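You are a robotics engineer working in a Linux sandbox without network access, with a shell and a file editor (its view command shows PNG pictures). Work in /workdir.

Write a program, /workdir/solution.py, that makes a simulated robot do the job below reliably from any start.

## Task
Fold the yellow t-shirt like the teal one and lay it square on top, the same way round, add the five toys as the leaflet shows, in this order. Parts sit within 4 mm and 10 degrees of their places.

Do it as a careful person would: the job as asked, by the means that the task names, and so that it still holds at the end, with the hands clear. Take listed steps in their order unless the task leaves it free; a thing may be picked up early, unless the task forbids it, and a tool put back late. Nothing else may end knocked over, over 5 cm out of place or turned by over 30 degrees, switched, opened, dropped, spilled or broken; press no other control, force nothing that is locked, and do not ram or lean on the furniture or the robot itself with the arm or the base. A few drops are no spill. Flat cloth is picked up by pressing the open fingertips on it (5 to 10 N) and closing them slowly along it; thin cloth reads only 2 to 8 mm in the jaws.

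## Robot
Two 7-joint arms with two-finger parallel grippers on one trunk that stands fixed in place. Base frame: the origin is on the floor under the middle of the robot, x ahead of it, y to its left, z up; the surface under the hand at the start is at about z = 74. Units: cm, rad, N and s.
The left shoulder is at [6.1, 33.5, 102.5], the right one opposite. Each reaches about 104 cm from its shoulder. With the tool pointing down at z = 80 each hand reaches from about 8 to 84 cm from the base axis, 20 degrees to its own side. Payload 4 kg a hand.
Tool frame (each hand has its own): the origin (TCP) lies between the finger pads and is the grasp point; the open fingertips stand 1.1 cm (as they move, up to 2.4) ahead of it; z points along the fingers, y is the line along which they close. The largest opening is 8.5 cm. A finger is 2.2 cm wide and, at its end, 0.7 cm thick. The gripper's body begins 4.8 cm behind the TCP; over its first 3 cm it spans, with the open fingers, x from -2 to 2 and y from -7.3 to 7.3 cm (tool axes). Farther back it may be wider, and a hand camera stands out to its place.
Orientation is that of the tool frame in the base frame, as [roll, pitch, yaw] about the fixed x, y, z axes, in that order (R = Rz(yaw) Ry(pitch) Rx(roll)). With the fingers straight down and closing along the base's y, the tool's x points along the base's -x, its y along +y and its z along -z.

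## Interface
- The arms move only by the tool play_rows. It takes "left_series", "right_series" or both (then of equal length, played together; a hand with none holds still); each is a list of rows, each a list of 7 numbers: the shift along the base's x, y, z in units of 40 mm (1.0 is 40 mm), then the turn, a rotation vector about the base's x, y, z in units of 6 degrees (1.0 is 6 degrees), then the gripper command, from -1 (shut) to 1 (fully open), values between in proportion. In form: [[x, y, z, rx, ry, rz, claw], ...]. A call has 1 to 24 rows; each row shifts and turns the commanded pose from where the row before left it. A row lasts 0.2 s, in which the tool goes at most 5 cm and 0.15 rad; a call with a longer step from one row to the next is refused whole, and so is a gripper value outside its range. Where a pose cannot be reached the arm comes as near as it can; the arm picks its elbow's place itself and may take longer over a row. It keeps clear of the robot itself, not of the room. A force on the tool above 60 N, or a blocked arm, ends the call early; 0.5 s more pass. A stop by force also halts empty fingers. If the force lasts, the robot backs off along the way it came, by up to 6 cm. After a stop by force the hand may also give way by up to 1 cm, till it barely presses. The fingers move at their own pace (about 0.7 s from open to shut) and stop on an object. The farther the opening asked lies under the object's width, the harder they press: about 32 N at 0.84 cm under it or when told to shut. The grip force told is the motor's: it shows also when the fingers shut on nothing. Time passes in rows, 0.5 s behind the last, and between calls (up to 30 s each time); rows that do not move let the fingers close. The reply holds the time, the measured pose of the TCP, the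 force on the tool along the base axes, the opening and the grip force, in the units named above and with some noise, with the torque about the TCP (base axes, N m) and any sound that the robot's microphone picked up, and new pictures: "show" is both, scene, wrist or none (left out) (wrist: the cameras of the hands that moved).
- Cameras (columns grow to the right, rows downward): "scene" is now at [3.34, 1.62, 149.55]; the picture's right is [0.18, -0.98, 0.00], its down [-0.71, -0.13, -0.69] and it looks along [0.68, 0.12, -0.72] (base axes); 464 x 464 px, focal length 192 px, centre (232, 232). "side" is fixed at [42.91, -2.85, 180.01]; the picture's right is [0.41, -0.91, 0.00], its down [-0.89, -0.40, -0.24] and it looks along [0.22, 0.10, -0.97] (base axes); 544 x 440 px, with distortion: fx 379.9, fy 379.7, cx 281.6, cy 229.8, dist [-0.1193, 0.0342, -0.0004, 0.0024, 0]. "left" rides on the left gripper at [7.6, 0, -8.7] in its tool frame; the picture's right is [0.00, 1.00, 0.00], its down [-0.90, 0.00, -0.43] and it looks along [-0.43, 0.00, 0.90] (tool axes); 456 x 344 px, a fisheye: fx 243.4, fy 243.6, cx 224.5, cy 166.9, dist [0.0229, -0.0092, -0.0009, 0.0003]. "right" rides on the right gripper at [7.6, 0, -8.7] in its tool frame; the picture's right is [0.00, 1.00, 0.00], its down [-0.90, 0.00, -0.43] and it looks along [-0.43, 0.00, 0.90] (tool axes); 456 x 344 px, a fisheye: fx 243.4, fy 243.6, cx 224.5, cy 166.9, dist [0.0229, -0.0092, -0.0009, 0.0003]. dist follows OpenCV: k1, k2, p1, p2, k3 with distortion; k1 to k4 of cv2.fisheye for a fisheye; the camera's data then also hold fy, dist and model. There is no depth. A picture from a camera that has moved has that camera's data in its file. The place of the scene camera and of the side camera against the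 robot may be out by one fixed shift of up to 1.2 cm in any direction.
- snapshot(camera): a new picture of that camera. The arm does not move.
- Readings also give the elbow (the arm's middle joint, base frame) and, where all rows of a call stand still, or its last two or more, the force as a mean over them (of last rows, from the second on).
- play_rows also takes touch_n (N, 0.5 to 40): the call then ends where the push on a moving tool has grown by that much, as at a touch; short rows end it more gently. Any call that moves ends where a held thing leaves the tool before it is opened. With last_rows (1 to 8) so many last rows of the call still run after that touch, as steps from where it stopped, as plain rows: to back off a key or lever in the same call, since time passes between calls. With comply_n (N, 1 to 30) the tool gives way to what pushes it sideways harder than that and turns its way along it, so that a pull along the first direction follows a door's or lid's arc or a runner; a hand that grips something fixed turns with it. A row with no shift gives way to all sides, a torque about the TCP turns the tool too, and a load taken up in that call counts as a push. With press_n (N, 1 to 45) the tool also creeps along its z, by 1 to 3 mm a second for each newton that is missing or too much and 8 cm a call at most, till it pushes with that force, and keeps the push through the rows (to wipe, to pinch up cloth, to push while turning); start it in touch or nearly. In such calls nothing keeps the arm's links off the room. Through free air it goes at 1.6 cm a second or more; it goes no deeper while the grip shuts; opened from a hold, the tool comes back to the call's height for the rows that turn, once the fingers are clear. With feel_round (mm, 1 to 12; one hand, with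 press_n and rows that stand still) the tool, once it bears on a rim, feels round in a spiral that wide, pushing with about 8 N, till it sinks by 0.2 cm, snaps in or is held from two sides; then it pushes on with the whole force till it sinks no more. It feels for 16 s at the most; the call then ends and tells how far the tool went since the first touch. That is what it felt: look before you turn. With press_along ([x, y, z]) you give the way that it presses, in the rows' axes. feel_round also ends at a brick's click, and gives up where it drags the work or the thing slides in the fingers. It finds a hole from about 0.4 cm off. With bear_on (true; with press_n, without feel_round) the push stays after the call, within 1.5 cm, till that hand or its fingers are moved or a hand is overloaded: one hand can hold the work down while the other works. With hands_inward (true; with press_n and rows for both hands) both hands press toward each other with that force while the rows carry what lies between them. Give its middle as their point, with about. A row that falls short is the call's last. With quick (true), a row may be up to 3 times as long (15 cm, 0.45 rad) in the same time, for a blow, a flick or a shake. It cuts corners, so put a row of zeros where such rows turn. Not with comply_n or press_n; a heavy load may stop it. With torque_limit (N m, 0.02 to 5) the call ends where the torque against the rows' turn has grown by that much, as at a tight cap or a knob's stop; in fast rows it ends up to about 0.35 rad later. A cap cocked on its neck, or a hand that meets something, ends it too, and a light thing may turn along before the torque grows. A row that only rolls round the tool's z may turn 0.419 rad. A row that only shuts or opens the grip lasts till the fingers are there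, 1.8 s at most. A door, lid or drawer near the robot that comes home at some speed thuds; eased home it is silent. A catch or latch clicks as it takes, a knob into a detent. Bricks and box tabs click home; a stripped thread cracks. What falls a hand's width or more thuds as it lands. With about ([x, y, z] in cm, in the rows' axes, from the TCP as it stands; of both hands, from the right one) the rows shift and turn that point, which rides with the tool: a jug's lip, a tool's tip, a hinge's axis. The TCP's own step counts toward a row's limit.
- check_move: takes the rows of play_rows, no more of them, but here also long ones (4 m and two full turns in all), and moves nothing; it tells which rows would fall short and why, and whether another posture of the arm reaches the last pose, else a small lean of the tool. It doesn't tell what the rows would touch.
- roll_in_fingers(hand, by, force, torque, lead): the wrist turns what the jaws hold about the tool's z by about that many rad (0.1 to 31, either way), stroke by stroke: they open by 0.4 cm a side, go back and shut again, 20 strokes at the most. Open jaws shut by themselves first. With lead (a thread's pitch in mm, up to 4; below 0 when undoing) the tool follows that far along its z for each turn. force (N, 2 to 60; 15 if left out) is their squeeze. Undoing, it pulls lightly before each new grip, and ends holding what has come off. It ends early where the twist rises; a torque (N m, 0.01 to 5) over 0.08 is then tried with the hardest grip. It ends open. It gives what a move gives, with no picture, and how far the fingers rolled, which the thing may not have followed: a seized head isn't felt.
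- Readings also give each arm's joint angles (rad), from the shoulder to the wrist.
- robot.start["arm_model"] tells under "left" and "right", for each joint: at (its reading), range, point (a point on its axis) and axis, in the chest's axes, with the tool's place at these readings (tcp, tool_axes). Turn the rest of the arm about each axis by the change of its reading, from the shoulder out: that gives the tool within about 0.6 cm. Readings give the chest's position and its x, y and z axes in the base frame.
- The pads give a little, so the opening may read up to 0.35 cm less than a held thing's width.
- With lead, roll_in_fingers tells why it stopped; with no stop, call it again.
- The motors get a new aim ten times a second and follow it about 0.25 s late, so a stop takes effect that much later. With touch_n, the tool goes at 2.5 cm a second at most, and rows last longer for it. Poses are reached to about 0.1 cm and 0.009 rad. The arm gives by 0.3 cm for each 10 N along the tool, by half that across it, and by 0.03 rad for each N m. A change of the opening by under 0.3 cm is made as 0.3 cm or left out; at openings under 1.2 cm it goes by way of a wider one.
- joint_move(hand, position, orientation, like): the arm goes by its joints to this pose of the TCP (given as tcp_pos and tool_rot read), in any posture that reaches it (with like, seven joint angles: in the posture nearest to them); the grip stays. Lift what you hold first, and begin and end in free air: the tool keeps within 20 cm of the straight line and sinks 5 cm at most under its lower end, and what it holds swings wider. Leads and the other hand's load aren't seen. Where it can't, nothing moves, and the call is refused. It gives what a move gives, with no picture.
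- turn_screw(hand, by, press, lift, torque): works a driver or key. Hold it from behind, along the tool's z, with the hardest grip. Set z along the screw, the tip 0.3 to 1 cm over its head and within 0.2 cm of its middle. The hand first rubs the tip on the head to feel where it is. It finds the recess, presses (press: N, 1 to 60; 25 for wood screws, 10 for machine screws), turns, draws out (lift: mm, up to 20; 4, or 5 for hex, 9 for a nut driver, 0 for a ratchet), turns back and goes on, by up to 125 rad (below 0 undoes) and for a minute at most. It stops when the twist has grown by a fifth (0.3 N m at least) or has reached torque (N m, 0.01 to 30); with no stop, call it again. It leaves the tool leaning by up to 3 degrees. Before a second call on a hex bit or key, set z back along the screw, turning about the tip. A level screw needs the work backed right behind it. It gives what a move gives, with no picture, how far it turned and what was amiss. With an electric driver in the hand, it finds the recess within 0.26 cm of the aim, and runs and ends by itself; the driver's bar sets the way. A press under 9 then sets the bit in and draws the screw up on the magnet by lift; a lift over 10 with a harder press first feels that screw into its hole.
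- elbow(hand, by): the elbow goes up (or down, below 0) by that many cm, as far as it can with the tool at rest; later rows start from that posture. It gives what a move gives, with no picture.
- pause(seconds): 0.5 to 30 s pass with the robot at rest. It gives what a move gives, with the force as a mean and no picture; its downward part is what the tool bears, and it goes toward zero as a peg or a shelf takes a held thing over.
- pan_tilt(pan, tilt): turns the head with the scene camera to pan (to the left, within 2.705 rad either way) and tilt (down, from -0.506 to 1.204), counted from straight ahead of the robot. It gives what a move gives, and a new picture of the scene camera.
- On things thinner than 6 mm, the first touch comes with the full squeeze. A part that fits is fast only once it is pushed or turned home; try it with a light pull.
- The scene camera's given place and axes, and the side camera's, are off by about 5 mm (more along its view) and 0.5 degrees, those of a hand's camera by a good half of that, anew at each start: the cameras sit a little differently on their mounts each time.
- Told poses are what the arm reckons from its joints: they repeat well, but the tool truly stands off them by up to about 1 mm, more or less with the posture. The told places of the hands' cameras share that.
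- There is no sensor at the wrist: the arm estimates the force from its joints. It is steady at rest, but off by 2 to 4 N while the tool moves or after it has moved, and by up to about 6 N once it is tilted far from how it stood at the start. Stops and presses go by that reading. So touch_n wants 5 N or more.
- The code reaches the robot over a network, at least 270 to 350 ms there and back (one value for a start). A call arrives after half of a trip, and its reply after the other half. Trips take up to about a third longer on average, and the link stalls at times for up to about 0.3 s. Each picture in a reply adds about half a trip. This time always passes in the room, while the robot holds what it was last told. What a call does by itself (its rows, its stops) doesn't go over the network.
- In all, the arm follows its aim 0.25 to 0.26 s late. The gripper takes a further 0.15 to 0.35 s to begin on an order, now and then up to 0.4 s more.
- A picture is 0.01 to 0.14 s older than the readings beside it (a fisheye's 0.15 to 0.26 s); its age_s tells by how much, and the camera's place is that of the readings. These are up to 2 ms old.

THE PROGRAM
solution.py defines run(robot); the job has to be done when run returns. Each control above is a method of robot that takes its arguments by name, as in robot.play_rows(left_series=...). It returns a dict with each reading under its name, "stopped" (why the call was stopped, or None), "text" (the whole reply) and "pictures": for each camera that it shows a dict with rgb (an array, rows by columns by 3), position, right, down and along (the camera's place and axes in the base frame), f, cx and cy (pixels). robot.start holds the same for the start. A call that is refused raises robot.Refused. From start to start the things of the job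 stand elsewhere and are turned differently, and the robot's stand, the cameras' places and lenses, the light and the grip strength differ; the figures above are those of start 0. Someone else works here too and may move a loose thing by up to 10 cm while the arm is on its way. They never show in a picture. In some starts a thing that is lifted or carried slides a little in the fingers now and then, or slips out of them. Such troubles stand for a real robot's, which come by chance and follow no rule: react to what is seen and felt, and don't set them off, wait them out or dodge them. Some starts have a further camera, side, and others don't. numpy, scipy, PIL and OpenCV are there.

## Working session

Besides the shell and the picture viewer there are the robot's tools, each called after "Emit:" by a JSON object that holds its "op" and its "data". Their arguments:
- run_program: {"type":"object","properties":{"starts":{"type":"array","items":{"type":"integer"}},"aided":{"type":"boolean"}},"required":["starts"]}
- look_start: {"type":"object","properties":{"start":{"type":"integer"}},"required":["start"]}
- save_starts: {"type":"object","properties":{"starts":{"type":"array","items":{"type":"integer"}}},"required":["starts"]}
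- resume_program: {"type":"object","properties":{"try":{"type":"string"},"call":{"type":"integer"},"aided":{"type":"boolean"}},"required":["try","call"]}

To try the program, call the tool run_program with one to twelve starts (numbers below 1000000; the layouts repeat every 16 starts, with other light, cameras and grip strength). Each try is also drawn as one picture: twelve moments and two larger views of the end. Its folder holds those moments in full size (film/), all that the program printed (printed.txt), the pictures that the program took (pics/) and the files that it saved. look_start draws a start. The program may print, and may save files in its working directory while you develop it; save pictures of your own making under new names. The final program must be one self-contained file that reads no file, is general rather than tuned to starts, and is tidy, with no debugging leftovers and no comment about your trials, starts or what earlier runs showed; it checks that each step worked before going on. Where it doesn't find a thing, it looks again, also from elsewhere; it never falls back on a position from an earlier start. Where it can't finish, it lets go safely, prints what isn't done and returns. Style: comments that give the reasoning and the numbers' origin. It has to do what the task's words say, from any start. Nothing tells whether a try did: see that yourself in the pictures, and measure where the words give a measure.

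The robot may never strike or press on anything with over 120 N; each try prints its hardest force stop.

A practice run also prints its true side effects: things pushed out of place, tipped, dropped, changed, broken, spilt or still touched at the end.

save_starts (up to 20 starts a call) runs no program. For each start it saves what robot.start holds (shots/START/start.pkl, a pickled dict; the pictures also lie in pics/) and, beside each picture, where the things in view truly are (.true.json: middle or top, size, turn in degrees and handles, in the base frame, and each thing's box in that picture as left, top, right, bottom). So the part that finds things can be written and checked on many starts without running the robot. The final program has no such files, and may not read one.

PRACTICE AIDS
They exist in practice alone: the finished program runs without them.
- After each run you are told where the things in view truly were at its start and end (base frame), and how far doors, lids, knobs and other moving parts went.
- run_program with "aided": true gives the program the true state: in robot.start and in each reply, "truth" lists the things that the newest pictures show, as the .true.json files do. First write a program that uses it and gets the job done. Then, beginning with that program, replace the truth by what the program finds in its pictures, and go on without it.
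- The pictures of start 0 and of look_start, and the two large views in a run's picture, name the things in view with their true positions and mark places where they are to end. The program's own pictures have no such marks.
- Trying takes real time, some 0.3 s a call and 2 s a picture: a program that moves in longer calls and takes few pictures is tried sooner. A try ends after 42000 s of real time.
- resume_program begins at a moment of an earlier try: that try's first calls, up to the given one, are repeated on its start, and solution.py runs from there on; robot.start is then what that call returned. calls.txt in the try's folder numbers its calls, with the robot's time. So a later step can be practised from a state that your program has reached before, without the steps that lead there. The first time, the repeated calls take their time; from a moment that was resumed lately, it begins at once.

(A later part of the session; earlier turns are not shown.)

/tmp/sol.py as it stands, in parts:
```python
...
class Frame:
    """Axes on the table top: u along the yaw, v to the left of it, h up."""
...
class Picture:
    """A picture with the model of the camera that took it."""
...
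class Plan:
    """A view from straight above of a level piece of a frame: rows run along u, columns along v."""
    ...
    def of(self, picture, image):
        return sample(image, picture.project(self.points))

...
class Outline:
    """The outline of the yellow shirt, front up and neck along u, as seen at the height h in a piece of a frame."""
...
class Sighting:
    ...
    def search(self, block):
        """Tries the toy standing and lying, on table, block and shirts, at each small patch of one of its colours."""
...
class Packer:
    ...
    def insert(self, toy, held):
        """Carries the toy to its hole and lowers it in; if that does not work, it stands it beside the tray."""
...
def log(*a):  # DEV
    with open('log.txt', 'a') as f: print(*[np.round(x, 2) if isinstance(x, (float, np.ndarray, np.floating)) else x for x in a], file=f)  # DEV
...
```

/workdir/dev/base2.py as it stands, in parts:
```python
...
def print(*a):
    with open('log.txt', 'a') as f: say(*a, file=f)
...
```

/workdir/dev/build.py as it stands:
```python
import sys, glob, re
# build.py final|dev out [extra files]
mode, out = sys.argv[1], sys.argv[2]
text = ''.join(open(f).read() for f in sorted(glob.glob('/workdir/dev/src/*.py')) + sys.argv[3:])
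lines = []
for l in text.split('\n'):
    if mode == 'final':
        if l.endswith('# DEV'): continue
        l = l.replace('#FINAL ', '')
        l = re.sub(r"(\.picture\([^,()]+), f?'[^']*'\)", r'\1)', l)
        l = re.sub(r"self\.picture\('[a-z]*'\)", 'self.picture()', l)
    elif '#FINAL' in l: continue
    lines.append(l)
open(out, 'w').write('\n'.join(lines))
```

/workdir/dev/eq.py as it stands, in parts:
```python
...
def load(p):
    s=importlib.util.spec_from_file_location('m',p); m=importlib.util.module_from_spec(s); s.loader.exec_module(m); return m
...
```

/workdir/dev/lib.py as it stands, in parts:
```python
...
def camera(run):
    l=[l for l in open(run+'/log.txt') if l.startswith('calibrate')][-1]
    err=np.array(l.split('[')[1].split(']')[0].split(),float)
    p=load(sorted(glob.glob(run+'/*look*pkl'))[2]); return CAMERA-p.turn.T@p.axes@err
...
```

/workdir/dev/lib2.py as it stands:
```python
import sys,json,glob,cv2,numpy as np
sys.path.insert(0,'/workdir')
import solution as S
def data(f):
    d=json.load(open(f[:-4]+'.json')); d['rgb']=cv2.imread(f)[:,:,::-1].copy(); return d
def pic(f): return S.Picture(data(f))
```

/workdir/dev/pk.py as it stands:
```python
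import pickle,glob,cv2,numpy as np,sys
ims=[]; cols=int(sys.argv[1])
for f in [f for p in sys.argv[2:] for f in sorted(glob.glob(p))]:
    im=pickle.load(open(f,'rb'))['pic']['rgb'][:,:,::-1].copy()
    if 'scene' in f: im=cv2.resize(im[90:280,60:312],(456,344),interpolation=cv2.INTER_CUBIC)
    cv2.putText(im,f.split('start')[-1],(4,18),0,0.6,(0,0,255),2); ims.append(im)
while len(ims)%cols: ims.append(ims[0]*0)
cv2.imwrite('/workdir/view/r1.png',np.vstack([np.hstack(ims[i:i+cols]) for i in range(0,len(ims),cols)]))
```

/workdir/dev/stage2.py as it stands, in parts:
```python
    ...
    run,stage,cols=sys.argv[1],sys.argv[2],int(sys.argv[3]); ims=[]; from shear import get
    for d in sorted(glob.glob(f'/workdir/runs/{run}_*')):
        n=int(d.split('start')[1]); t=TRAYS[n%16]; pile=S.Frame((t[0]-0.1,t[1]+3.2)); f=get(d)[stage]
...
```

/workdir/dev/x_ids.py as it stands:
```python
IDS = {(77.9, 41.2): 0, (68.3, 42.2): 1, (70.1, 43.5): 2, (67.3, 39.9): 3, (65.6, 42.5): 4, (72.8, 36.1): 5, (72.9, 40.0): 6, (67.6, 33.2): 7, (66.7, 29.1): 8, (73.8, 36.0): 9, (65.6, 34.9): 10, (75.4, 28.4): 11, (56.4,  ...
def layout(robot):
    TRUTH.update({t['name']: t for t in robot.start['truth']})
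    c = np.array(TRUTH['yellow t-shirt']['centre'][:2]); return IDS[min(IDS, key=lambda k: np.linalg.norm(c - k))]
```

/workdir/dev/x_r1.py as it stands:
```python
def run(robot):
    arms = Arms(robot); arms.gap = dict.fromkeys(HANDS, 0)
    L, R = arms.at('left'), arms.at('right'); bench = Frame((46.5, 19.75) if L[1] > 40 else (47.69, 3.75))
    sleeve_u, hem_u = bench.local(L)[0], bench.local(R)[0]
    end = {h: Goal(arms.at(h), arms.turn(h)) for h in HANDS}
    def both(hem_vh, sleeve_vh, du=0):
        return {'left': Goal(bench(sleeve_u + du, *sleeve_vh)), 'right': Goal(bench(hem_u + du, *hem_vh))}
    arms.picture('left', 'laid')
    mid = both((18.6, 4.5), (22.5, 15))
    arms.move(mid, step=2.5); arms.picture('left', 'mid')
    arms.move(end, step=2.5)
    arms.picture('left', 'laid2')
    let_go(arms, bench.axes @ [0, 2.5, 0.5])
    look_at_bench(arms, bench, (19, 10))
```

View /workdir/view/r1.png

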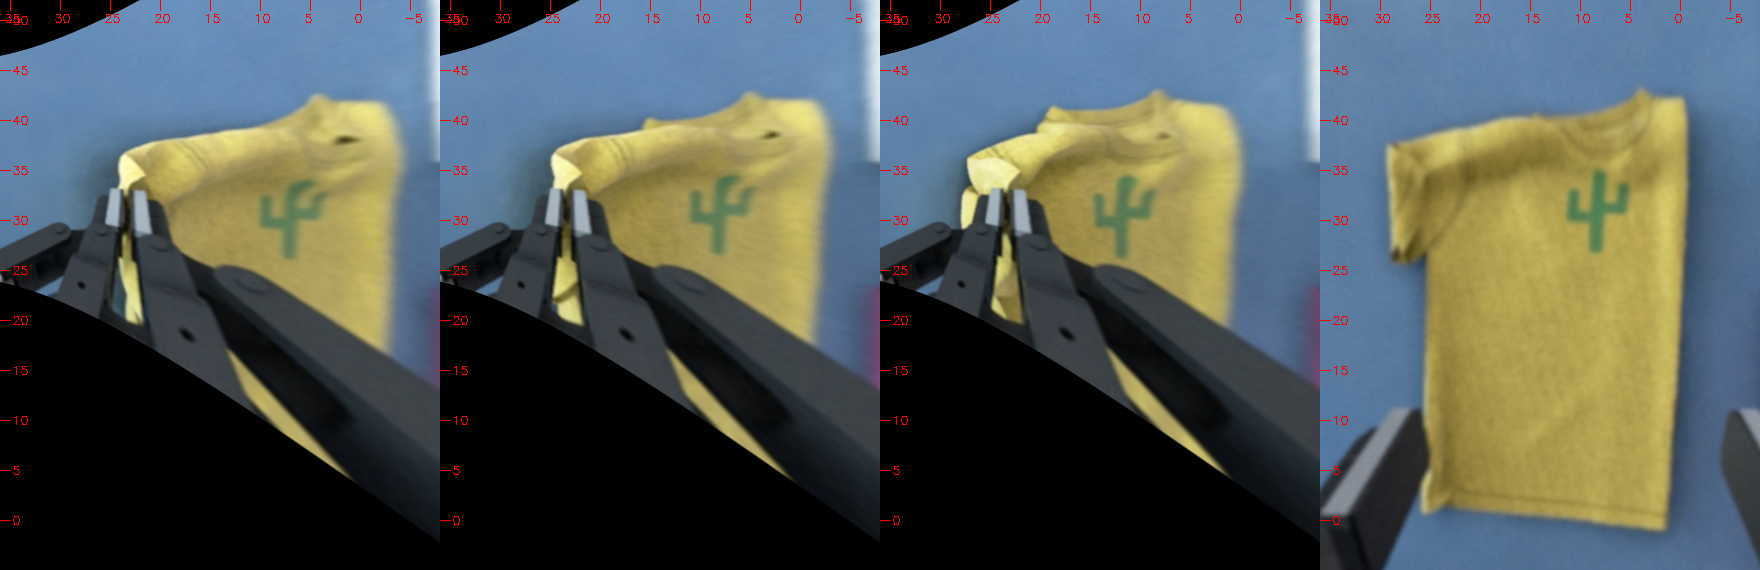

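```bash
cd /workdir && cat dev/stage2.py; cat > /tmp/fl2.py <<'EOF'
import sys,pickle,glob,re; sys.path.insert(0,'/tmp')
import os; os.chdir('/tmp')
from sol import *
ims=[]
def benchof(d):
    try:
        m=re.search(r'bench \[\s*([-\d.]+)\s+([-\d.]+)',open(d+'/log.txt').read()); return Frame((float(m[1]),float(m[2])))
    except Exception: return Frame((46.5,19.75))
for spec in sys.argv[1:]:
    d,k=spec.split(':'); d='/workdir/runs/'+d
    f=sorted(glob.glob(d+'/s*_bench_left.pkl'))[int(k)]
    bench=benchof(d)
    p=Picture(pickle.load(open(f,'rb'))['pic'])
    plan=Plan(bench,(-5,50),(-6,34),0.7,0.125)
    im=plan.of(p,p.rgb)[::-1,::-1]
    im=np.uint8(im[:,:,::-1]*255).copy()
    for u in range(0,50,5): cv2.line(im,(0,int((50-u)*8)),(10,int((50-u)*8)),(0,0,255)); cv2.putText(im,str(u),(12,int((50-u)*8)+4),0,0.4,(0,0,255))
    for v in range(-5,34,5): cv2.line(im,(int((34-v)*8),0),(int((34-v)*8),10),(0,0,255)); cv2.putText(im,str(v),(int((34-v)*8)-6,22),0,0.4,(0,0,255))
    cv2.putText(im,spec,(40,435),0,0.5,(0,0,255),1)
    ims.append(im)
    o=Outline(p,bench,(-10,52),(-10,42),0.7)
    print(spec,o.neck.round(1),o.front_up,np.interp(np.arange(0,22,1.),o.v,o.far).round(1).tolist())
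c=6
while len(ims)%c: ims.append(ims[0]*0)
cv2.imwrite('/workdir/view/r1.png',np.vstack([np.hstack(ims[i:i+c]) for i in range(0,len(ims),c)]))
EOF
ls -d runs/021_* | xargs -n1 basename | tr '\n' ' '; python3 /tmp/fl2.py 021_start227:1 024_start227:0 023_start227:0 020_start235:1 017_start114:1 021_start224:1 021_start225:1 021_start226:1 021_start229:1 021_start230:1 021_start233:1 021_start235:1
```

```text
# stage2.py RUN stage(flip|tuck|end) COLS : top views from the pics of a final-build run
import sys,os; sys.path.insert(0,'/workdir/dev')
from lib2 import *
TRAYS={0:(65,-5.5),1:(55,-5.5),3:(55,-5.5),4:(55,-5.5),2:(60,-5.5),5:(60,-15.5),7:(60,-15.5),8:(60,-15.5),6:(60,-10.5),9:(60,-10.5),10:(55,-10.5),11:(65,-20.5),12:(50,-5.5),13:(50,-0.5),14:(50,-15.5),15:(55,-20.5)}
def stages(d):
    fs=[f for f in sorted(glob.glob(d+'/pics/*.png')) if not os.path.basename(f).startswith('000')]
    lefts=[f for f in fs if f.endswith('left.png')]; high=[f for f in lefts if data(f)['position'][2]>108]
    after=[f for f in fs if f>lefts[-1]]
    return dict(flat=high[0],flip=high[1] if len(high)>1 else None,tuck=high[-1] if len(high)>2 else None,end=after[1] if len(after)>1 else None)
if __name__=='__main__':
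    run,stage,cols=sys.argv[1],sys.argv[2],int(sys.argv[3]); ims=[]; from shear import get
    for d in sorted(glob.glob(f'/workdir/runs/{run}_*')):
        n=int(d.split('start')[1]); t=TRAYS[n%16]; pile=S.Frame((t[0]-0.1,t[1]+3.2)); f=get(d)[stage]
        if f is None: continue
        p=f; bench=S.Frame((max(pile.origin[0]-17,46.5),pile.origin[1]+21.5))
        plan=S.Plan(pile,(-16,16),(-14,14),4.8,0.07) if stage=='end' else S.Plan(bench,(-8,48),(-8,30),0.8,0.11)
        im=np.uint8(np.clip(plan.of(p,p.rgb)/np.percentile(p.rgb,97)*235,0,255))[::-1,::-1,::-1].copy()
        if stage=='end':
            c=lambda u,v:(int((14-v)/0.07),int((16-u)/0.07)); cv2.rectangle(im,c(11.45,9.45),c(-11.45,-9.45),(255,255,255),1); cv2.line(im,c(16,0),c(12,0),(255,255,255),1)
        cv2.putText(im,str(n),(4,18),0,0.6,(0,0,255),2); ims.append(im)
    while len(ims)%cols: ims.append(ims[0]*0)
    cv2.imwrite(f'/workdir/view/{stage}.png',np.vstack([np.hstack(ims[i:i+cols]) for i in range(0,len(ims),cols)]))
021_start224 021_start225 021_start226 021_start227 021_start229 021_start230 021_start231 021_start233 021_start235 021_start237 021_start238 021_start239 021_start227:1 [41.7  7.3] True [41.6, 41.4, 41.6, 41.8, 41.6, 40.8, 40.2, 39.8, 39.4, 39.0, 39.2, 39.2, 39.2, 39.0, 39.0, 39.0, 38.8, 38.6, 38.4, 38.4, 38.2, 38.0]
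024_start227:0 [42.1  8.2] True [41.8, 41.8, 41.8, 42.2, 42.4, 41.6, 41.0, 40.8, 40.4, 40.2, 40.2, 40.0, 40.0, 40.0, 40.0, 39.8, 39.8, 39.8, 39.6, 39.4, 39.0, 38.8]
023_start227:0 [40.5 12.4] True [40.0, 40.0, 40.0, 41.2, 41.4, 41.6, 41.8, 42.4, 42.0, 41.6, 41.2, 41.0, 40.8, 40.6, 40.6, 40.6, 40.8, 40.8, 41.0, 40.0, 39.8, 39.6]
020_start235:1 [40.   7.7] True [39.6, 40.0, 40.2, 40.0, 39.8, 38.2, 37.8, 37.6, 37.2, 36.8, 37.0, 37.0, 36.8, 36.6, 36.6, 36.6, 36.2, 36.0, 35.6, 35.6, 35.2, 35.0]Traceback (most recent call last):
  File "/tmp/fl2.py", line 11, in <module>
    f=sorted(glob.glob(d+'/s*_bench_left.pkl'))[int(k)]
      ~~~~~~~~~~~~~~~~~~~~~~~~~~~~~~~~~~~~~~~~~^^^^^^^^
IndexError: list index out of range
```

View /workdir/view/r1.png

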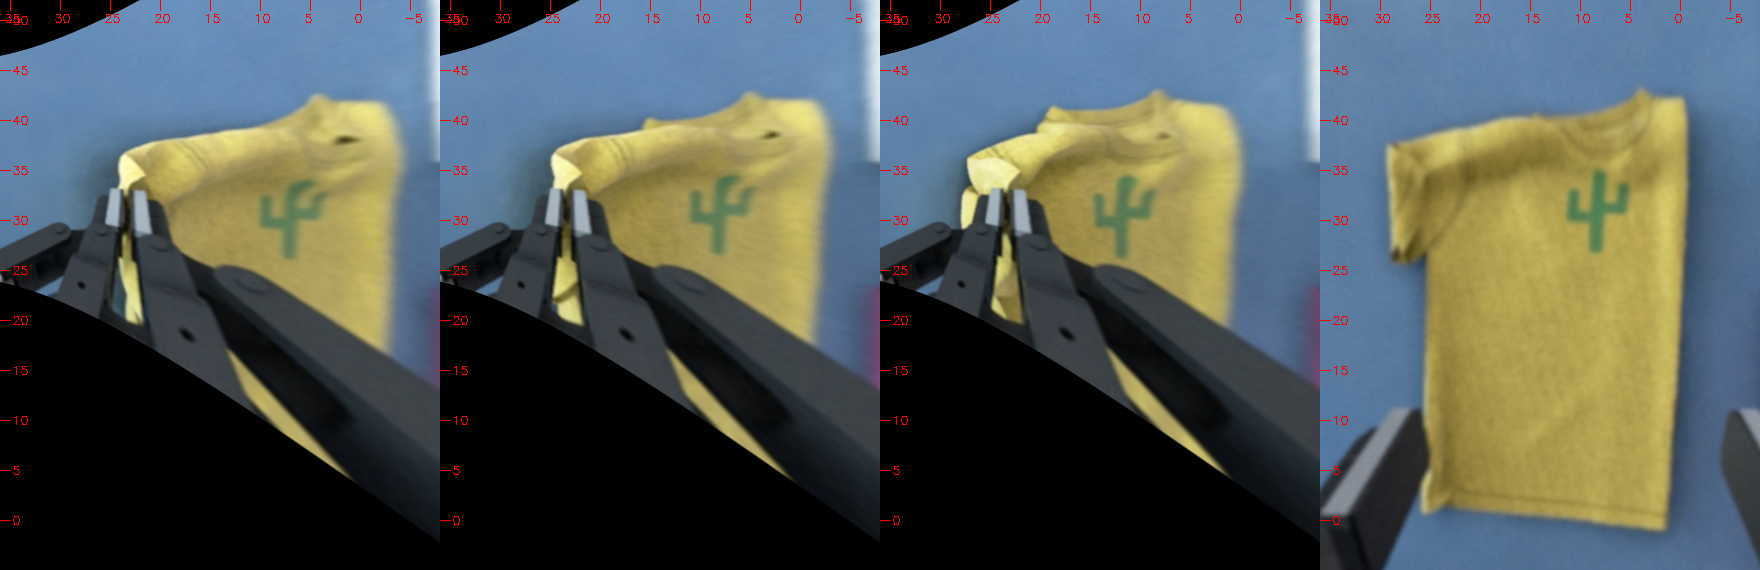

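```bash
cd /workdir && python3 /tmp/fl2.py 021_start227:1 024_start227:0 023_start227:0 020_start235:1 021_start231:1 021_start224:1 021_start225:1 021_start226:1 021_start229:1 021_start230:1 021_start233:1 021_start235:1
```

```text
021_start227:1 [41.7  7.3] True [41.6, 41.4, 41.6, 41.8, 41.6, 40.8, 40.2, 39.8, 39.4, 39.0, 39.2, 39.2, 39.2, 39.0, 39.0, 39.0, 38.8, 38.6, 38.4, 38.4, 38.2, 38.0]
024_start227:0 [42.1  8.2] True [41.8, 41.8, 41.8, 42.2, 42.4, 41.6, 41.0, 40.8, 40.4, 40.2, 40.2, 40.0, 40.0, 40.0, 40.0, 39.8, 39.8, 39.8, 39.6, 39.4, 39.0, 38.8]
023_start227:0 [40.5 12.4] True [40.0, 40.0, 40.0, 41.2, 41.4, 41.6, 41.8, 42.4, 42.0, 41.6, 41.2, 41.0, 40.8, 40.6, 40.6, 40.6, 40.8, 40.8, 41.0, 40.0, 39.8, 39.6]
020_start235:1 [40.   7.7] True [39.6, 40.0, 40.2, 40.0, 39.8, 38.2, 37.8, 37.6, 37.2, 36.8, 37.0, 37.0, 36.8, 36.6, 36.6, 36.6, 36.2, 36.0, 35.6, 35.6, 35.2, 35.0]
021_start231:1 [39.5  8.6] True [39.2, 39.4, 39.8, 40.6, 40.4, 40.0, 39.8, 39.6, 39.6, 39.6, 39.6, 39.8, 40.2, 40.6, 41.2, 40.2, 39.8, 39.4, 39.0, 38.8, 38.4, 38.0]
021_start224:1 [40.9  7.4] True [40.8, 41.2, 42.2, 41.8, 41.4, 41.0, 41.0, 41.0, 41.0, 41.2, 41.4, 41.6, 42.2, 42.6, 41.6, 41.0, 40.6, 40.2, 39.8, 39.4, 39.0, 38.6]
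021_start225:1 [40.8  7.8] True [40.8, 41.0, 41.8, 41.8, 41.4, 41.0, 41.0, 41.0, 41.0, 41.0, 41.2, 41.4, 41.8, 42.4, 41.6, 40.8, 40.6, 40.4, 40.2, 40.0, 39.6, 39.2]
021_start226:1 [40.9  7. ] True [41.4, 41.6, 42.2, 41.6, 41.2, 41.0, 41.0, 41.0, 41.0, 41.2, 41.4, 41.8, 42.2, 42.0, 41.4, 41.0, 40.8, 40.6, 40.2, 39.8, 39.4, 39.0]
021_start229:1 [39.6  7.6] True [39.4, 39.8, 40.6, 40.4, 40.0, 39.8, 39.6, 39.6, 39.6, 39.8, 40.0, 40.2, 40.8, 41.2, 40.4, 40.0, 39.6, 39.4, 39.0, 38.6, 38.2, 37.8]
021_start230:1 [41.   7.8] True [40.8, 41.2, 42.0, 42.2, 41.6, 41.4, 41.2, 41.2, 41.0, 41.0, 41.2, 41.4, 41.8, 42.4, 41.8, 41.2, 40.8, 40.4, 40.2, 39.8, 39.6, 39.2]
021_start233:1 [40.6  7.6] True [40.6, 41.0, 41.6, 41.6, 41.2, 40.8, 40.8, 40.6, 40.6, 40.8, 41.0, 41.2, 41.4, 42.0, 41.2, 40.6, 40.2, 40.0, 39.8, 39.4, 39.0, 38.6]
021_start235:1 [41.4  8.2] True [41.2, 41.6, 42.0, 42.8, 42.2, 42.0, 41.8, 41.6, 41.4, 41.4, 41.4, 41.6, 42.0, 42.6, 42.2, 41.6, 41.2, 40.8, 40.4, 40.2, 39.8, 39.4]
```

View /workdir/view/r1.png

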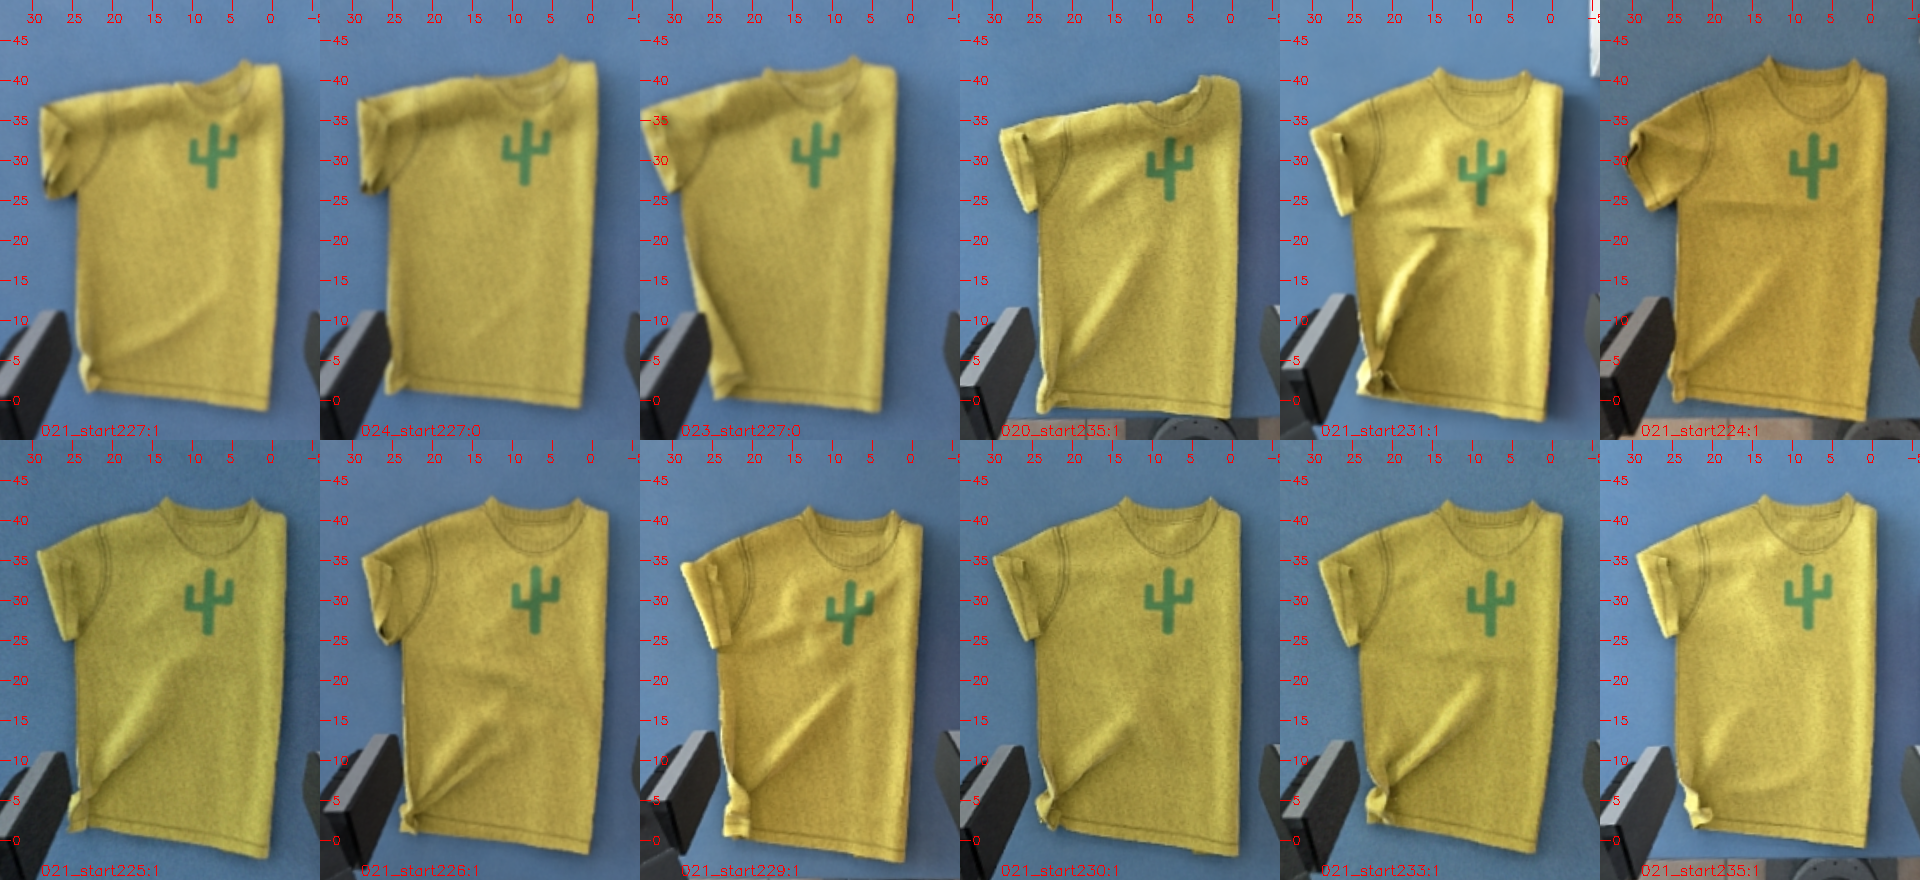

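```bash
cd /workdir && cat dev/mk20.py; sed -n 1,12p dev/x_20.py; grep -h -E "^(packet|flipped|strip|[0-9]+ \{)|TRUTH end" runs/020_start235/log.txt runs/021_start227/log.txt | cut -c1-330; cat runs/021_start227/calls.txt | sed -n 14,24p | cut -c1-200
```

```text
import os
os.system('python3 /workdir/dev/build.py dev /workdir/solution.py /workdir/dev/x_ids.py /workdir/dev/x_20.py')
s=open('/workdir/solution.py').read()
def sub(a,b):
    global s; assert s.count(a)==1,a; s=s.replace(a,b)
sub("    end = both((20.3, 1.5), (26.8, 5), 20, 75)\n","    top = both((0.6, 20.7), (0.6, 27.7), 40, 80); sleeve_u += X['f1']; hem_u += X['f1']\n    end = both((20.3, 1.5), (26.8, 5), 20, 75)\n")
sub("arms.move(both((0.6, 20.7), (0.6, 27.7), 40, 80), both(","arms.move(top, both(")
sub("TAUT / 2 - 1.8 - shoulder_u","TAUT / 2 - 1.8 + X['f2'] - shoulder_u")
open('/workdir/solution.py','w').write(s)
X = dict(f1=0, f2=0)
FOLDS = {0: (0, 0), 1: (-1.5, 0), 2: (0, -1), 3: (-1.5, -1), 5: (-1.5, 0), 6: (0, -1), 7: (-1.5, -1), 9: (0, 0), 11: (-1.5, 0), 13: (0, -1), 14: (0, 0), 15: (-1.5, -1)}
W = 'wall'
PLAN = {0: {'bead tube': (9, -7, 0), 'bubble bottle': (-8, W, 0)}, 1: {'kaleidoscope': (8, W, 180), 'bead tube': (-3, W, 0)}, 2: {'chalk': (4, W, 180), 'bead tube': (10, -14, 0)},
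        3: {'dough tub': (-4, W, 0), 'chalk': (10, -9, 10)}, 5: {'bead tube': (9, W, 180), 'chalk': (-4, -9, 90)}, 6: {'chalk': (-6, W, 0), 'bead tube': (11, -8, -25)},
        7: {'dough tub': (6, W, 180), 'bead tube': (0, -8, 70)}, 9: {'chalk': (9, -10, 0), 'bead tube': (-6, -7, 180)}, 11: {'dough tub': (9, -8, 0), 'bead tube': (8, -13, -20)},
        13: {'chalk': (0, W, 0), 'bead tube': (-8, -9, 180)}, 14: {'dough tub': (-9, -7, 180), 'bead tube': (6, W, 0)}, 15: {'chalk': (6, W, 0), 'bead tube': (10, -8, 45)}}
TODO = {}
def sabotage(self, toy, held, hole):
    kind = TODO.pop(toy.name, None); arms = self.arms
    if kind is None: return False
    u, v, yaw = kind
11 {'f1': -1.5, 'f2': 0}
flipped True [40.03  7.66] -1.0 -0.39 [-0.23 -1.09]
strip True [39.64  7.18] off -0.86 yaw 1.39 width [16.   16.4  16.4  16.6  16.4  16.64 16.76]
   TRUTH end yellow t-shirt {'centre': [63.6, -17.6, 78.1], 'top_z': 81.0, 'own_corners': [[70.5, -13.8, 77.2], [73.2, -19.4, 77.4], [68.9, -15.8, 77.6], [69.8, -22.2, 79.0]], 'lies_open': 0.25, 'neck': [74.1, -19.5, 76.7]}
packet True [-0.85 -0.25  0.75  0.35] {'an edge is off by': 0.85, 'its size is off by': 0.1, 'its collar is off the middle by': 2.0, 'a part sticks out by': 1.6}
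3 {'A': 1.5, 'B': 1.2, 'C': -3, 'D': 8.6}
flipped True [41.7   7.32] 0.8 0.2 [ 0.02 -1.6 ]
strip True [40.   7.6] off -0.04 yaw -0.99 width [16.8 17.2 17.6 17.4 17.4 17.6 17.8]
   TRUTH end yellow t-shirt {'centre': [54.7, -1.9, 77.8], 'top_z': 80.3, 'own_corners': [[60.8, 1.0, 77.1], [60.9, -5.6, 77.9], [61.4, 0.9, 77.0], [62.2, -3.2, 77.3]], 'lies_open': 0.3, 'neck': [66.9, -2.5, 75.5]}
packet True [ 0.35  1.15 -0.85 -0.05] {'an edge is off by': 1.15, 'its size is off by': 1.1, 'its collar is off the middle by': 1.0, 'a part sticks out by': 0.8}
   TRUTH end yellow t-shirt {'centre': [54.7, -1.9, 77.8], 'top_z': 80.3, 'own_corners': [[60.8, 1.0, 77.1], [60.9, -5.6, 77.9], [61.4, 0.9, 77.0], [62.2, -3.2, 77.3]], 'lies_open': 0.3, 'neck': [66.9, -2.6, 75.4]}
packet True [ 0.35  0.55 -0.65 -0.05] {'an edge is off by': 0.65, 'its size is off by': 0.5, 'its collar is off the middle by': 0.1, 'a part sticks out by': 0.8}
14 32.2 s play_rows
15 33.6 s play_rows
16 43.0 s play_rows
17 44.5 s play_rows
18 47.9 s play_rows
19 52.9 s play_rows
20 55.7 s play_rows
21 58.9 s play_rows
22 62.2 s play_rows
23 62.5 s snapshot
24 63.1 s check_move
```

```bash
cd /workdir && sed -i 's/mid = both((18.6, 4.5), (22.5, 15))/mid = both((18.3, 6), (22.5, 15.5), 3)/' dev/x_r1.py && python3 dev/build.py dev solution.py dev/x_r1.py
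```

```text
(no output)
```

Emit:
{"op": "resume_program", "data": {"try": "021_start227", "call": 19}}

```text
start 227: the program ran to its end; ended at 68 s after 9 calls; force stops 0; side effects: none; picture: runs/025_start227/film.png
truly, at the start (base frame, cm): yellow t-shirt middle [67.3, 39.9, 74.2], its own corners (two of the hem, then the upper outer ends) [[45.5, 21.4, 74.2], [42.9, 54.6, 74.2], [76.8, 65.9, 74.3], [80.7, 15.6, 74.3]], the middle of its top edge [87.5, 41.4, 74.2], 100% lying open; bubble bottle middle [60.3, -37.1, 78.6], turned 83.0 degrees; kaleidoscope middle [53.8, -25.4, 79.2], turned -126.0 degrees; dough tub middle [47.9, -36.4, 77.3], turned -126.0 degrees; sidewalk chalk middle [60.3, -25.9, 78.5], turned -13.0 degrees; bead tube middle [43.6, -27.6, 77.9], turned -107.0 degrees; folded teal t-shirt middle [54.9, -2.3, 75.4], turned -90.0 degrees; gift tray middle [55.0, -5.5, 75.8], turned -90.0 degrees
truly, at the end (base frame, cm): yellow t-shirt middle [70.9, 33.1, 74.6], its own corners (two of the hem, then the upper outer ends) [[50.7, 40.5, 75.7], [48.6, 31.5, 74.2], [82.2, 35.7, 74.1], [81.3, 48.4, 75.8]], the middle of its top edge [89.5, 29.4, 74.2], 67% lying open; bubble bottle middle [60.3, -37.1, 78.6], turned 83.0 degrees; kaleidoscope middle [53.8, -25.4, 79.2], turned -126.0 degrees; dough tub middle [47.9, -36.4, 77.3], turned -126.0 degrees; sidewalk chalk middle [60.3, -25.9, 78.5], turned -13.0 degrees; bead tube middle [43.6, -27.6, 77.9], turned -107.0 degrees; folded teal t-shirt middle [54.9, -2.3, 75.4], turned -90.0 degrees; gift tray middle [55.0, -5.5, 75.8], turned -90.0 degrees
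```

Emit:
{"op": "resume_program", "data": {"try": "020_start235", "call": 19}}

```text
start 235: the program ran to its end; ended at 69 s after 9 calls; force stops 0; side effects: none; picture: runs/026_start235/film.png
truly, at the start (base frame, cm): yellow t-shirt middle [75.4, 28.4, 74.2], its own corners (two of the hem, then the upper outer ends) [[51.4, 13.0, 74.2], [53.1, 46.2, 74.2], [88.2, 53.0, 74.3], [85.6, 2.6, 74.3]], the middle of its top edge [95.7, 27.3, 74.2], 100% lying open; bubble bottle middle [51.1, -45.7, 78.6], turned -57.0 degrees; kaleidoscope middle [71.0, -46.6, 79.2], turned 56.0 degrees; dough tub middle [60.4, -43.6, 77.3], turned -53.0 degrees; sidewalk chalk middle [50.8, -52.1, 78.5], turned -1.0 degrees; bead tube middle [67.7, -55.6, 77.9], turned 83.0 degrees; gift tray middle [65.0, -20.5, 75.8], turned -90.0 degrees; folded teal t-shirt middle [64.9, -17.3, 75.4], turned -90.0 degrees
truly, at the end (base frame, cm): yellow t-shirt middle [70.1, 16.6, 74.6], its own corners (two of the hem, then the upper outer ends) [[48.1, 25.6, 74.2], [48.1, 15.0, 74.2], [82.0, 19.1, 74.1], [81.1, 29.3, 75.5]], the middle of its top edge [89.5, 13.9, 74.2], 66% lying open; bubble bottle middle [51.1, -45.7, 78.6], turned -57.0 degrees; kaleidoscope middle [71.0, -46.6, 79.2], turned 56.0 degrees; dough tub middle [60.4, -43.6, 77.3], turned -53.0 degrees; sidewalk chalk middle [50.8, -52.1, 78.5], turned -1.0 degrees; bead tube middle [67.7, -55.6, 77.9], turned 83.0 degrees; folded teal t-shirt middle [64.9, -17.3, 75.4], turned -90.0 degrees; gift tray middle [65.0, -20.5, 75.8], turned -90.0 degrees
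```

```bash
cd /workdir; echo "bench [47.69 3.75]" >> runs/026_start235/log.txt; python3 /tmp/fl2.py 021_start227:1 024_start227:0 025_start227:0 020_start235:1 026_start235:0 021_start235:1; cp view/r1.png /tmp/a.png; python3 dev/pk.py 4 'runs/025_start227/s0*.pkl' 'runs/026_start235/s0*.pkl'; python3 - <<'EOF'
import cv2,numpy as np
a=cv2.imread('/tmp/a.png'); b=cv2.imread('/workdir/view/r1.png'); b=cv2.resize(b,(a.shape[1],int(b.shape[0]*a.shape[1]/b.shape[1])))
cv2.imwrite('/workdir/view/r1.png',np.vstack([a,b]))
EOF
```

```text
021_start227:1 [41.7  7.3] True [41.6, 41.4, 41.6, 41.8, 41.6, 40.8, 40.2, 39.8, 39.4, 39.0, 39.2, 39.2, 39.2, 39.0, 39.0, 39.0, 38.8, 38.6, 38.4, 38.4, 38.2, 38.0]
024_start227:0 [42.1  8.2] True [41.8, 41.8, 41.8, 42.2, 42.4, 41.6, 41.0, 40.8, 40.4, 40.2, 40.2, 40.0, 40.0, 40.0, 40.0, 39.8, 39.8, 39.8, 39.6, 39.4, 39.0, 38.8]
025_start227:0 [41.9  9.8] True [40.4, 42.8, 42.8, 43.0, 43.4, 43.4, 43.0, 42.6, 42.2, 42.2, 42.0, 42.0, 42.0, 42.2, 42.4, 42.6, 41.8, 41.4, 41.4, 41.0, 40.8, 40.6]
020_start235:1 [40.   7.7] True [39.6, 40.0, 40.2, 40.0, 39.8, 38.2, 37.8, 37.6, 37.2, 36.8, 37.0, 37.0, 36.8, 36.6, 36.6, 36.6, 36.2, 36.0, 35.6, 35.6, 35.2, 35.0]
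026_start235:0 [40.7 10.6] True [40.0, 40.4, 41.0, 41.2, 41.4, 42.2, 42.0, 41.4, 41.2, 41.0, 40.8, 40.8, 40.8, 40.8, 41.0, 41.2, 41.8, 40.8, 40.2, 39.8, 39.4, 39.0]
021_start235:1 [41.4  8.2] True [41.2, 41.6, 42.0, 42.8, 42.2, 42.0, 41.8, 41.6, 41.4, 41.4, 41.4, 41.6, 42.0, 42.6, 42.2, 41.6, 41.2, 40.8, 40.4, 40.2, 39.8, 39.4]
```

View /workdir/view/r1.png

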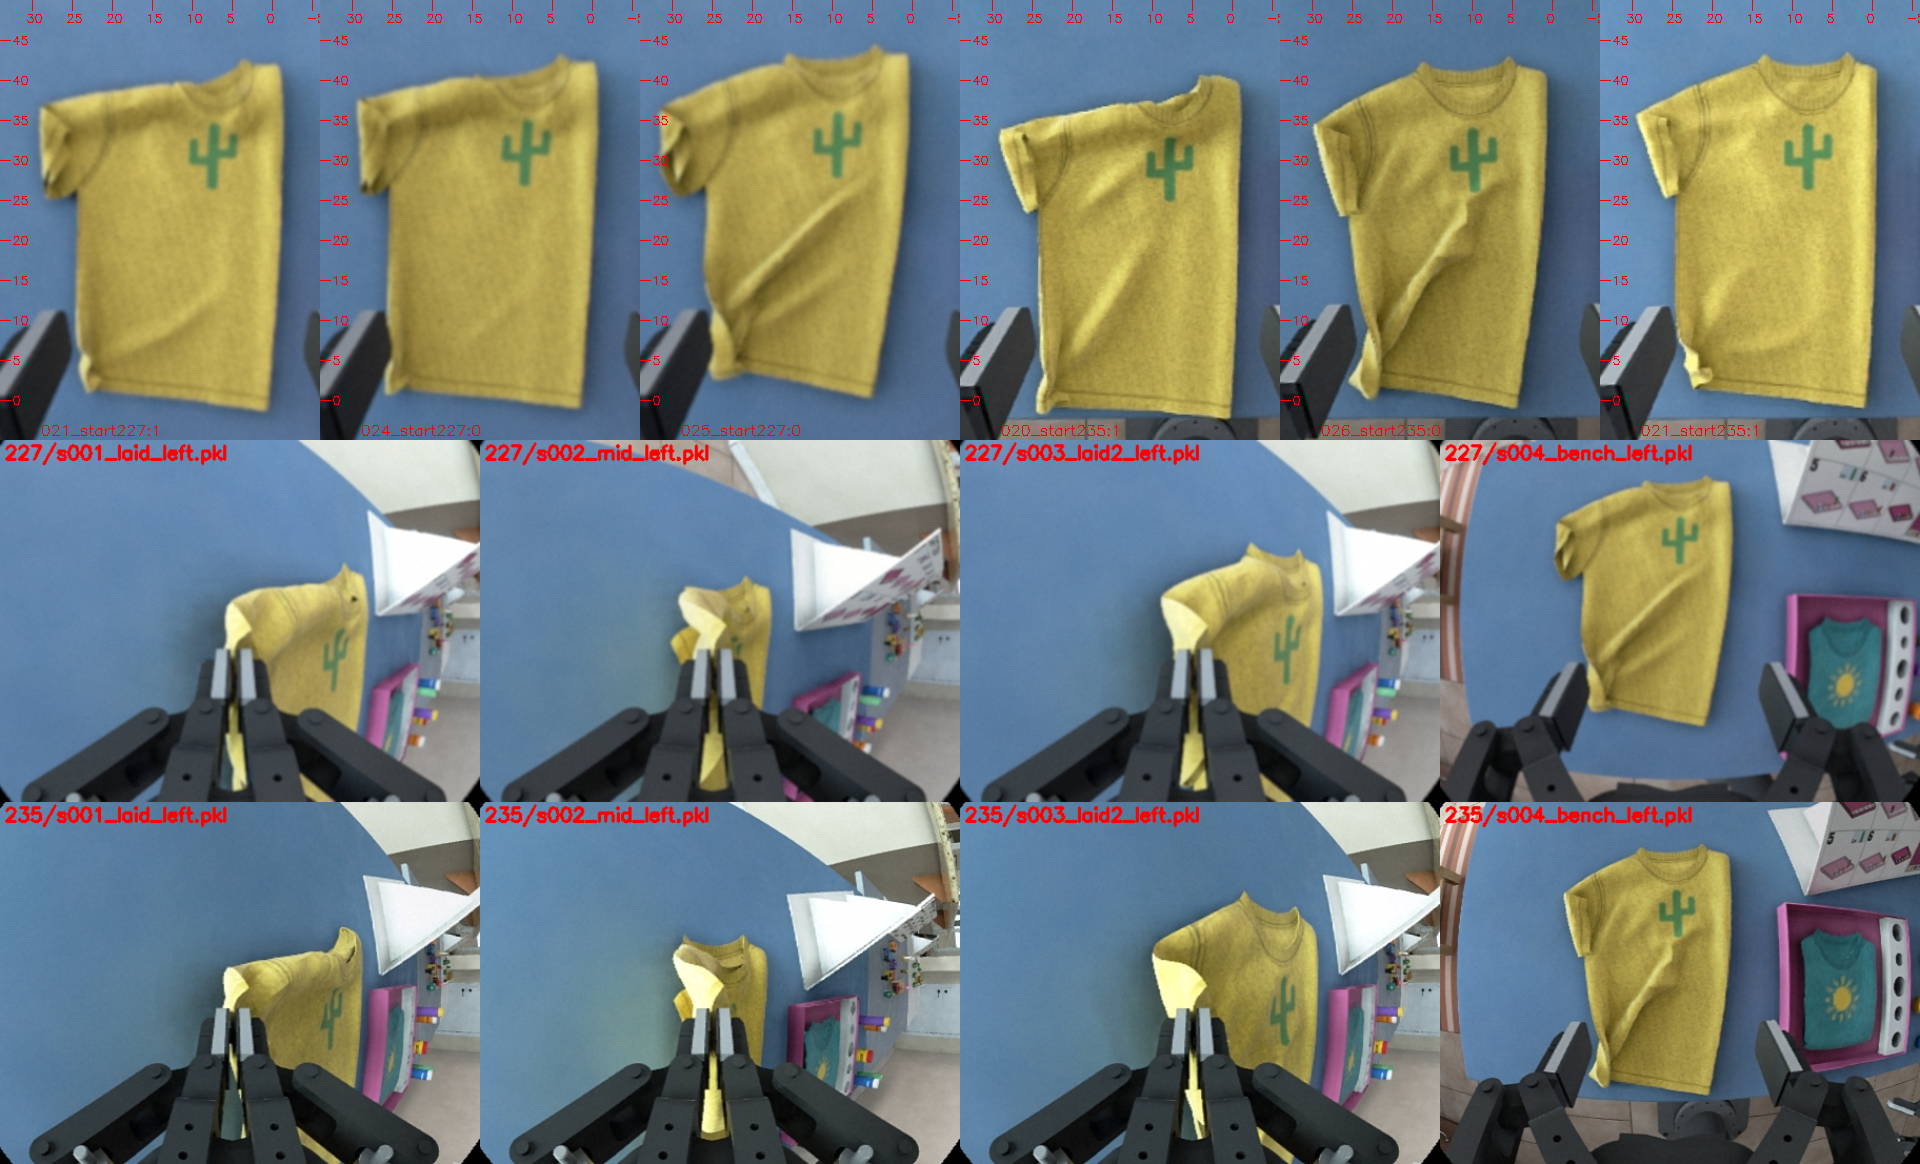

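```bash
cd /workdir && sed -i 's/mid = both((18.3, 6), (22.5, 15.5), 3)/mid = both((16.5, 6), (20.0, 15), 2.5)/' dev/x_r1.py && python3 dev/build.py dev solution.py dev/x_r1.py
```

```text
(no output)
```

Emit:
{"op": "resume_program", "data": {"try": "021_start227", "call": 19}}

```text
start 227: the program ran to its end; ended at 70 s after 9 calls; force stops 0; side effects: none; picture: runs/027_start227/film.png
truly, at the start (base frame, cm): yellow t-shirt middle [67.3, 39.9, 74.2], its own corners (two of the hem, then the upper outer ends) [[45.5, 21.4, 74.2], [42.9, 54.6, 74.2], [76.8, 65.9, 74.3], [80.7, 15.6, 74.3]], the middle of its top edge [87.5, 41.4, 74.2], 100% lying open; bubble bottle middle [60.3, -37.1, 78.6], turned 83.0 degrees; kaleidoscope middle [53.8, -25.4, 79.2], turned -126.0 degrees; dough tub middle [47.9, -36.4, 77.3], turned -126.0 degrees; sidewalk chalk middle [60.3, -25.9, 78.5], turned -13.0 degrees; bead tube middle [43.6, -27.6, 77.9], turned -107.0 degrees; folded teal t-shirt middle [54.9, -2.3, 75.4], turned -90.0 degrees; gift tray middle [55.0, -5.5, 75.8], turned -90.0 degrees
truly, at the end (base frame, cm): yellow t-shirt middle [69.8, 31.3, 74.6], its own corners (two of the hem, then the upper outer ends) [[50.4, 39.1, 75.9], [47.1, 28.9, 74.2], [81.0, 34.3, 74.1], [81.6, 44.9, 75.7]], the middle of its top edge [86.8, 28.0, 74.2], 66% lying open; bubble bottle middle [60.3, -37.1, 78.6], turned 83.0 degrees; kaleidoscope middle [53.8, -25.4, 79.2], turned -126.0 degrees; dough tub middle [47.9, -36.4, 77.3], turned -126.0 degrees; sidewalk chalk middle [60.3, -25.9, 78.5], turned -13.0 degrees; bead tube middle [43.6, -27.6, 77.9], turned -107.0 degrees; folded teal t-shirt middle [54.9, -2.3, 75.4],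 turned -90.0 degrees; gift tray middle [55.0, -5.5, 75.8], turned -90.0 degrees
```

Emit:
{"op": "resume_program", "data": {"try": "020_start235", "call": 19}}

```text
start 235: the program ran to its end; ended at 69 s after 9 calls; force stops 0; side effects: none; picture: runs/028_start235/film.png
truly, at the start (base frame, cm): yellow t-shirt middle [75.4, 28.4, 74.2], its own corners (two of the hem, then the upper outer ends) [[51.4, 13.0, 74.2], [53.1, 46.2, 74.2], [88.2, 53.0, 74.3], [85.6, 2.6, 74.3]], the middle of its top edge [95.7, 27.3, 74.2], 100% lying open; bubble bottle middle [51.1, -45.7, 78.6], turned -57.0 degrees; kaleidoscope middle [71.0, -46.6, 79.2], turned 56.0 degrees; dough tub middle [60.4, -43.6, 77.3], turned -53.0 degrees; sidewalk chalk middle [50.8, -52.1, 78.5], turned -1.0 degrees; bead tube middle [67.7, -55.6, 77.9], turned 83.0 degrees; gift tray middle [65.0, -20.5, 75.8], turned -90.0 degrees; folded teal t-shirt middle [64.9, -17.3, 75.4], turned -90.0 degrees
truly, at the end (base frame, cm): yellow t-shirt middle [69.3, 15.2, 74.6], its own corners (two of the hem, then the upper outer ends) [[47.7, 28.6, 75.6], [46.8, 12.7, 74.2], [81.5, 17.9, 74.1], [81.0, 30.1, 75.9]], the middle of its top edge [86.1, 11.9, 74.2], 67% lying open; bubble bottle middle [51.1, -45.7, 78.6], turned -57.0 degrees; kaleidoscope middle [71.0, -46.6, 79.2], turned 56.0 degrees; dough tub middle [60.4, -43.6, 77.3], turned -53.0 degrees; sidewalk chalk middle [50.8, -52.1, 78.5], turned -1.0 degrees; bead tube middle [67.7, -55.6, 77.9], turned 83.0 degrees; folded teal t-shirt middle [64.9, -17.3, 75.4], turned -90.0 degrees; gift tray middle [65.0, -20.5, 75.8], turned -90.0 degrees
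```

```bash
cd /workdir; echo "bench [47.69 3.75]" >> runs/028_start235/log.txt; python3 /tmp/fl2.py 021_start227:1 025_start227:0 027_start227:0 020_start235:1 026_start235:0 028_start235:0; cp view/r1.png /tmp/a.png; python3 dev/pk.py 4 'runs/027_start227/s0*.pkl' 'runs/028_start235/s0*.pkl'; python3 - <<'EOF'
import cv2,numpy as np
a=cv2.imread('/tmp/a.png'); b=cv2.imread('/workdir/view/r1.png'); b=cv2.resize(b,(a.shape[1],int(b.shape[0]*a.shape[1]/b.shape[1])))
cv2.imwrite('/workdir/view/r1.png',np.vstack([a,b]))
EOF
```

```text
021_start227:1 [41.7  7.3] True [41.6, 41.4, 41.6, 41.8, 41.6, 40.8, 40.2, 39.8, 39.4, 39.0, 39.2, 39.2, 39.2, 39.0, 39.0, 39.0, 38.8, 38.6, 38.4, 38.4, 38.2, 38.0]
025_start227:0 [41.9  9.8] True [40.4, 42.8, 42.8, 43.0, 43.4, 43.4, 43.0, 42.6, 42.2, 42.2, 42.0, 42.0, 42.0, 42.2, 42.4, 42.6, 41.8, 41.4, 41.4, 41.0, 40.8, 40.6]
027_start227:0 [41.9  7.5] True [41.6, 41.6, 41.6, 42.0, 41.8, 40.8, 40.4, 40.0, 39.6, 39.4, 39.4, 39.6, 39.6, 39.6, 39.6, 39.6, 39.4, 39.2, 39.2, 39.0, 38.8, 38.6]
020_start235:1 [40.   7.7] True [39.6, 40.0, 40.2, 40.0, 39.8, 38.2, 37.8, 37.6, 37.2, 36.8, 37.0, 37.0, 36.8, 36.6, 36.6, 36.6, 36.2, 36.0, 35.6, 35.6, 35.2, 35.0]
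026_start235:0 [40.7 10.6] True [40.0, 40.4, 41.0, 41.2, 41.4, 42.2, 42.0, 41.4, 41.2, 41.0, 40.8, 40.8, 40.8, 40.8, 41.0, 41.2, 41.8, 40.8, 40.2, 39.8, 39.4, 39.0]
028_start235:0 [40.3  8.1] True [39.6, 40.0, 40.2, 40.4, 40.6, 39.6, 38.8, 38.2, 37.8, 37.4, 37.2, 37.6, 37.4, 37.2, 37.2, 37.2, 37.0, 36.8, 36.4, 36.2, 35.8, 35.8]
```

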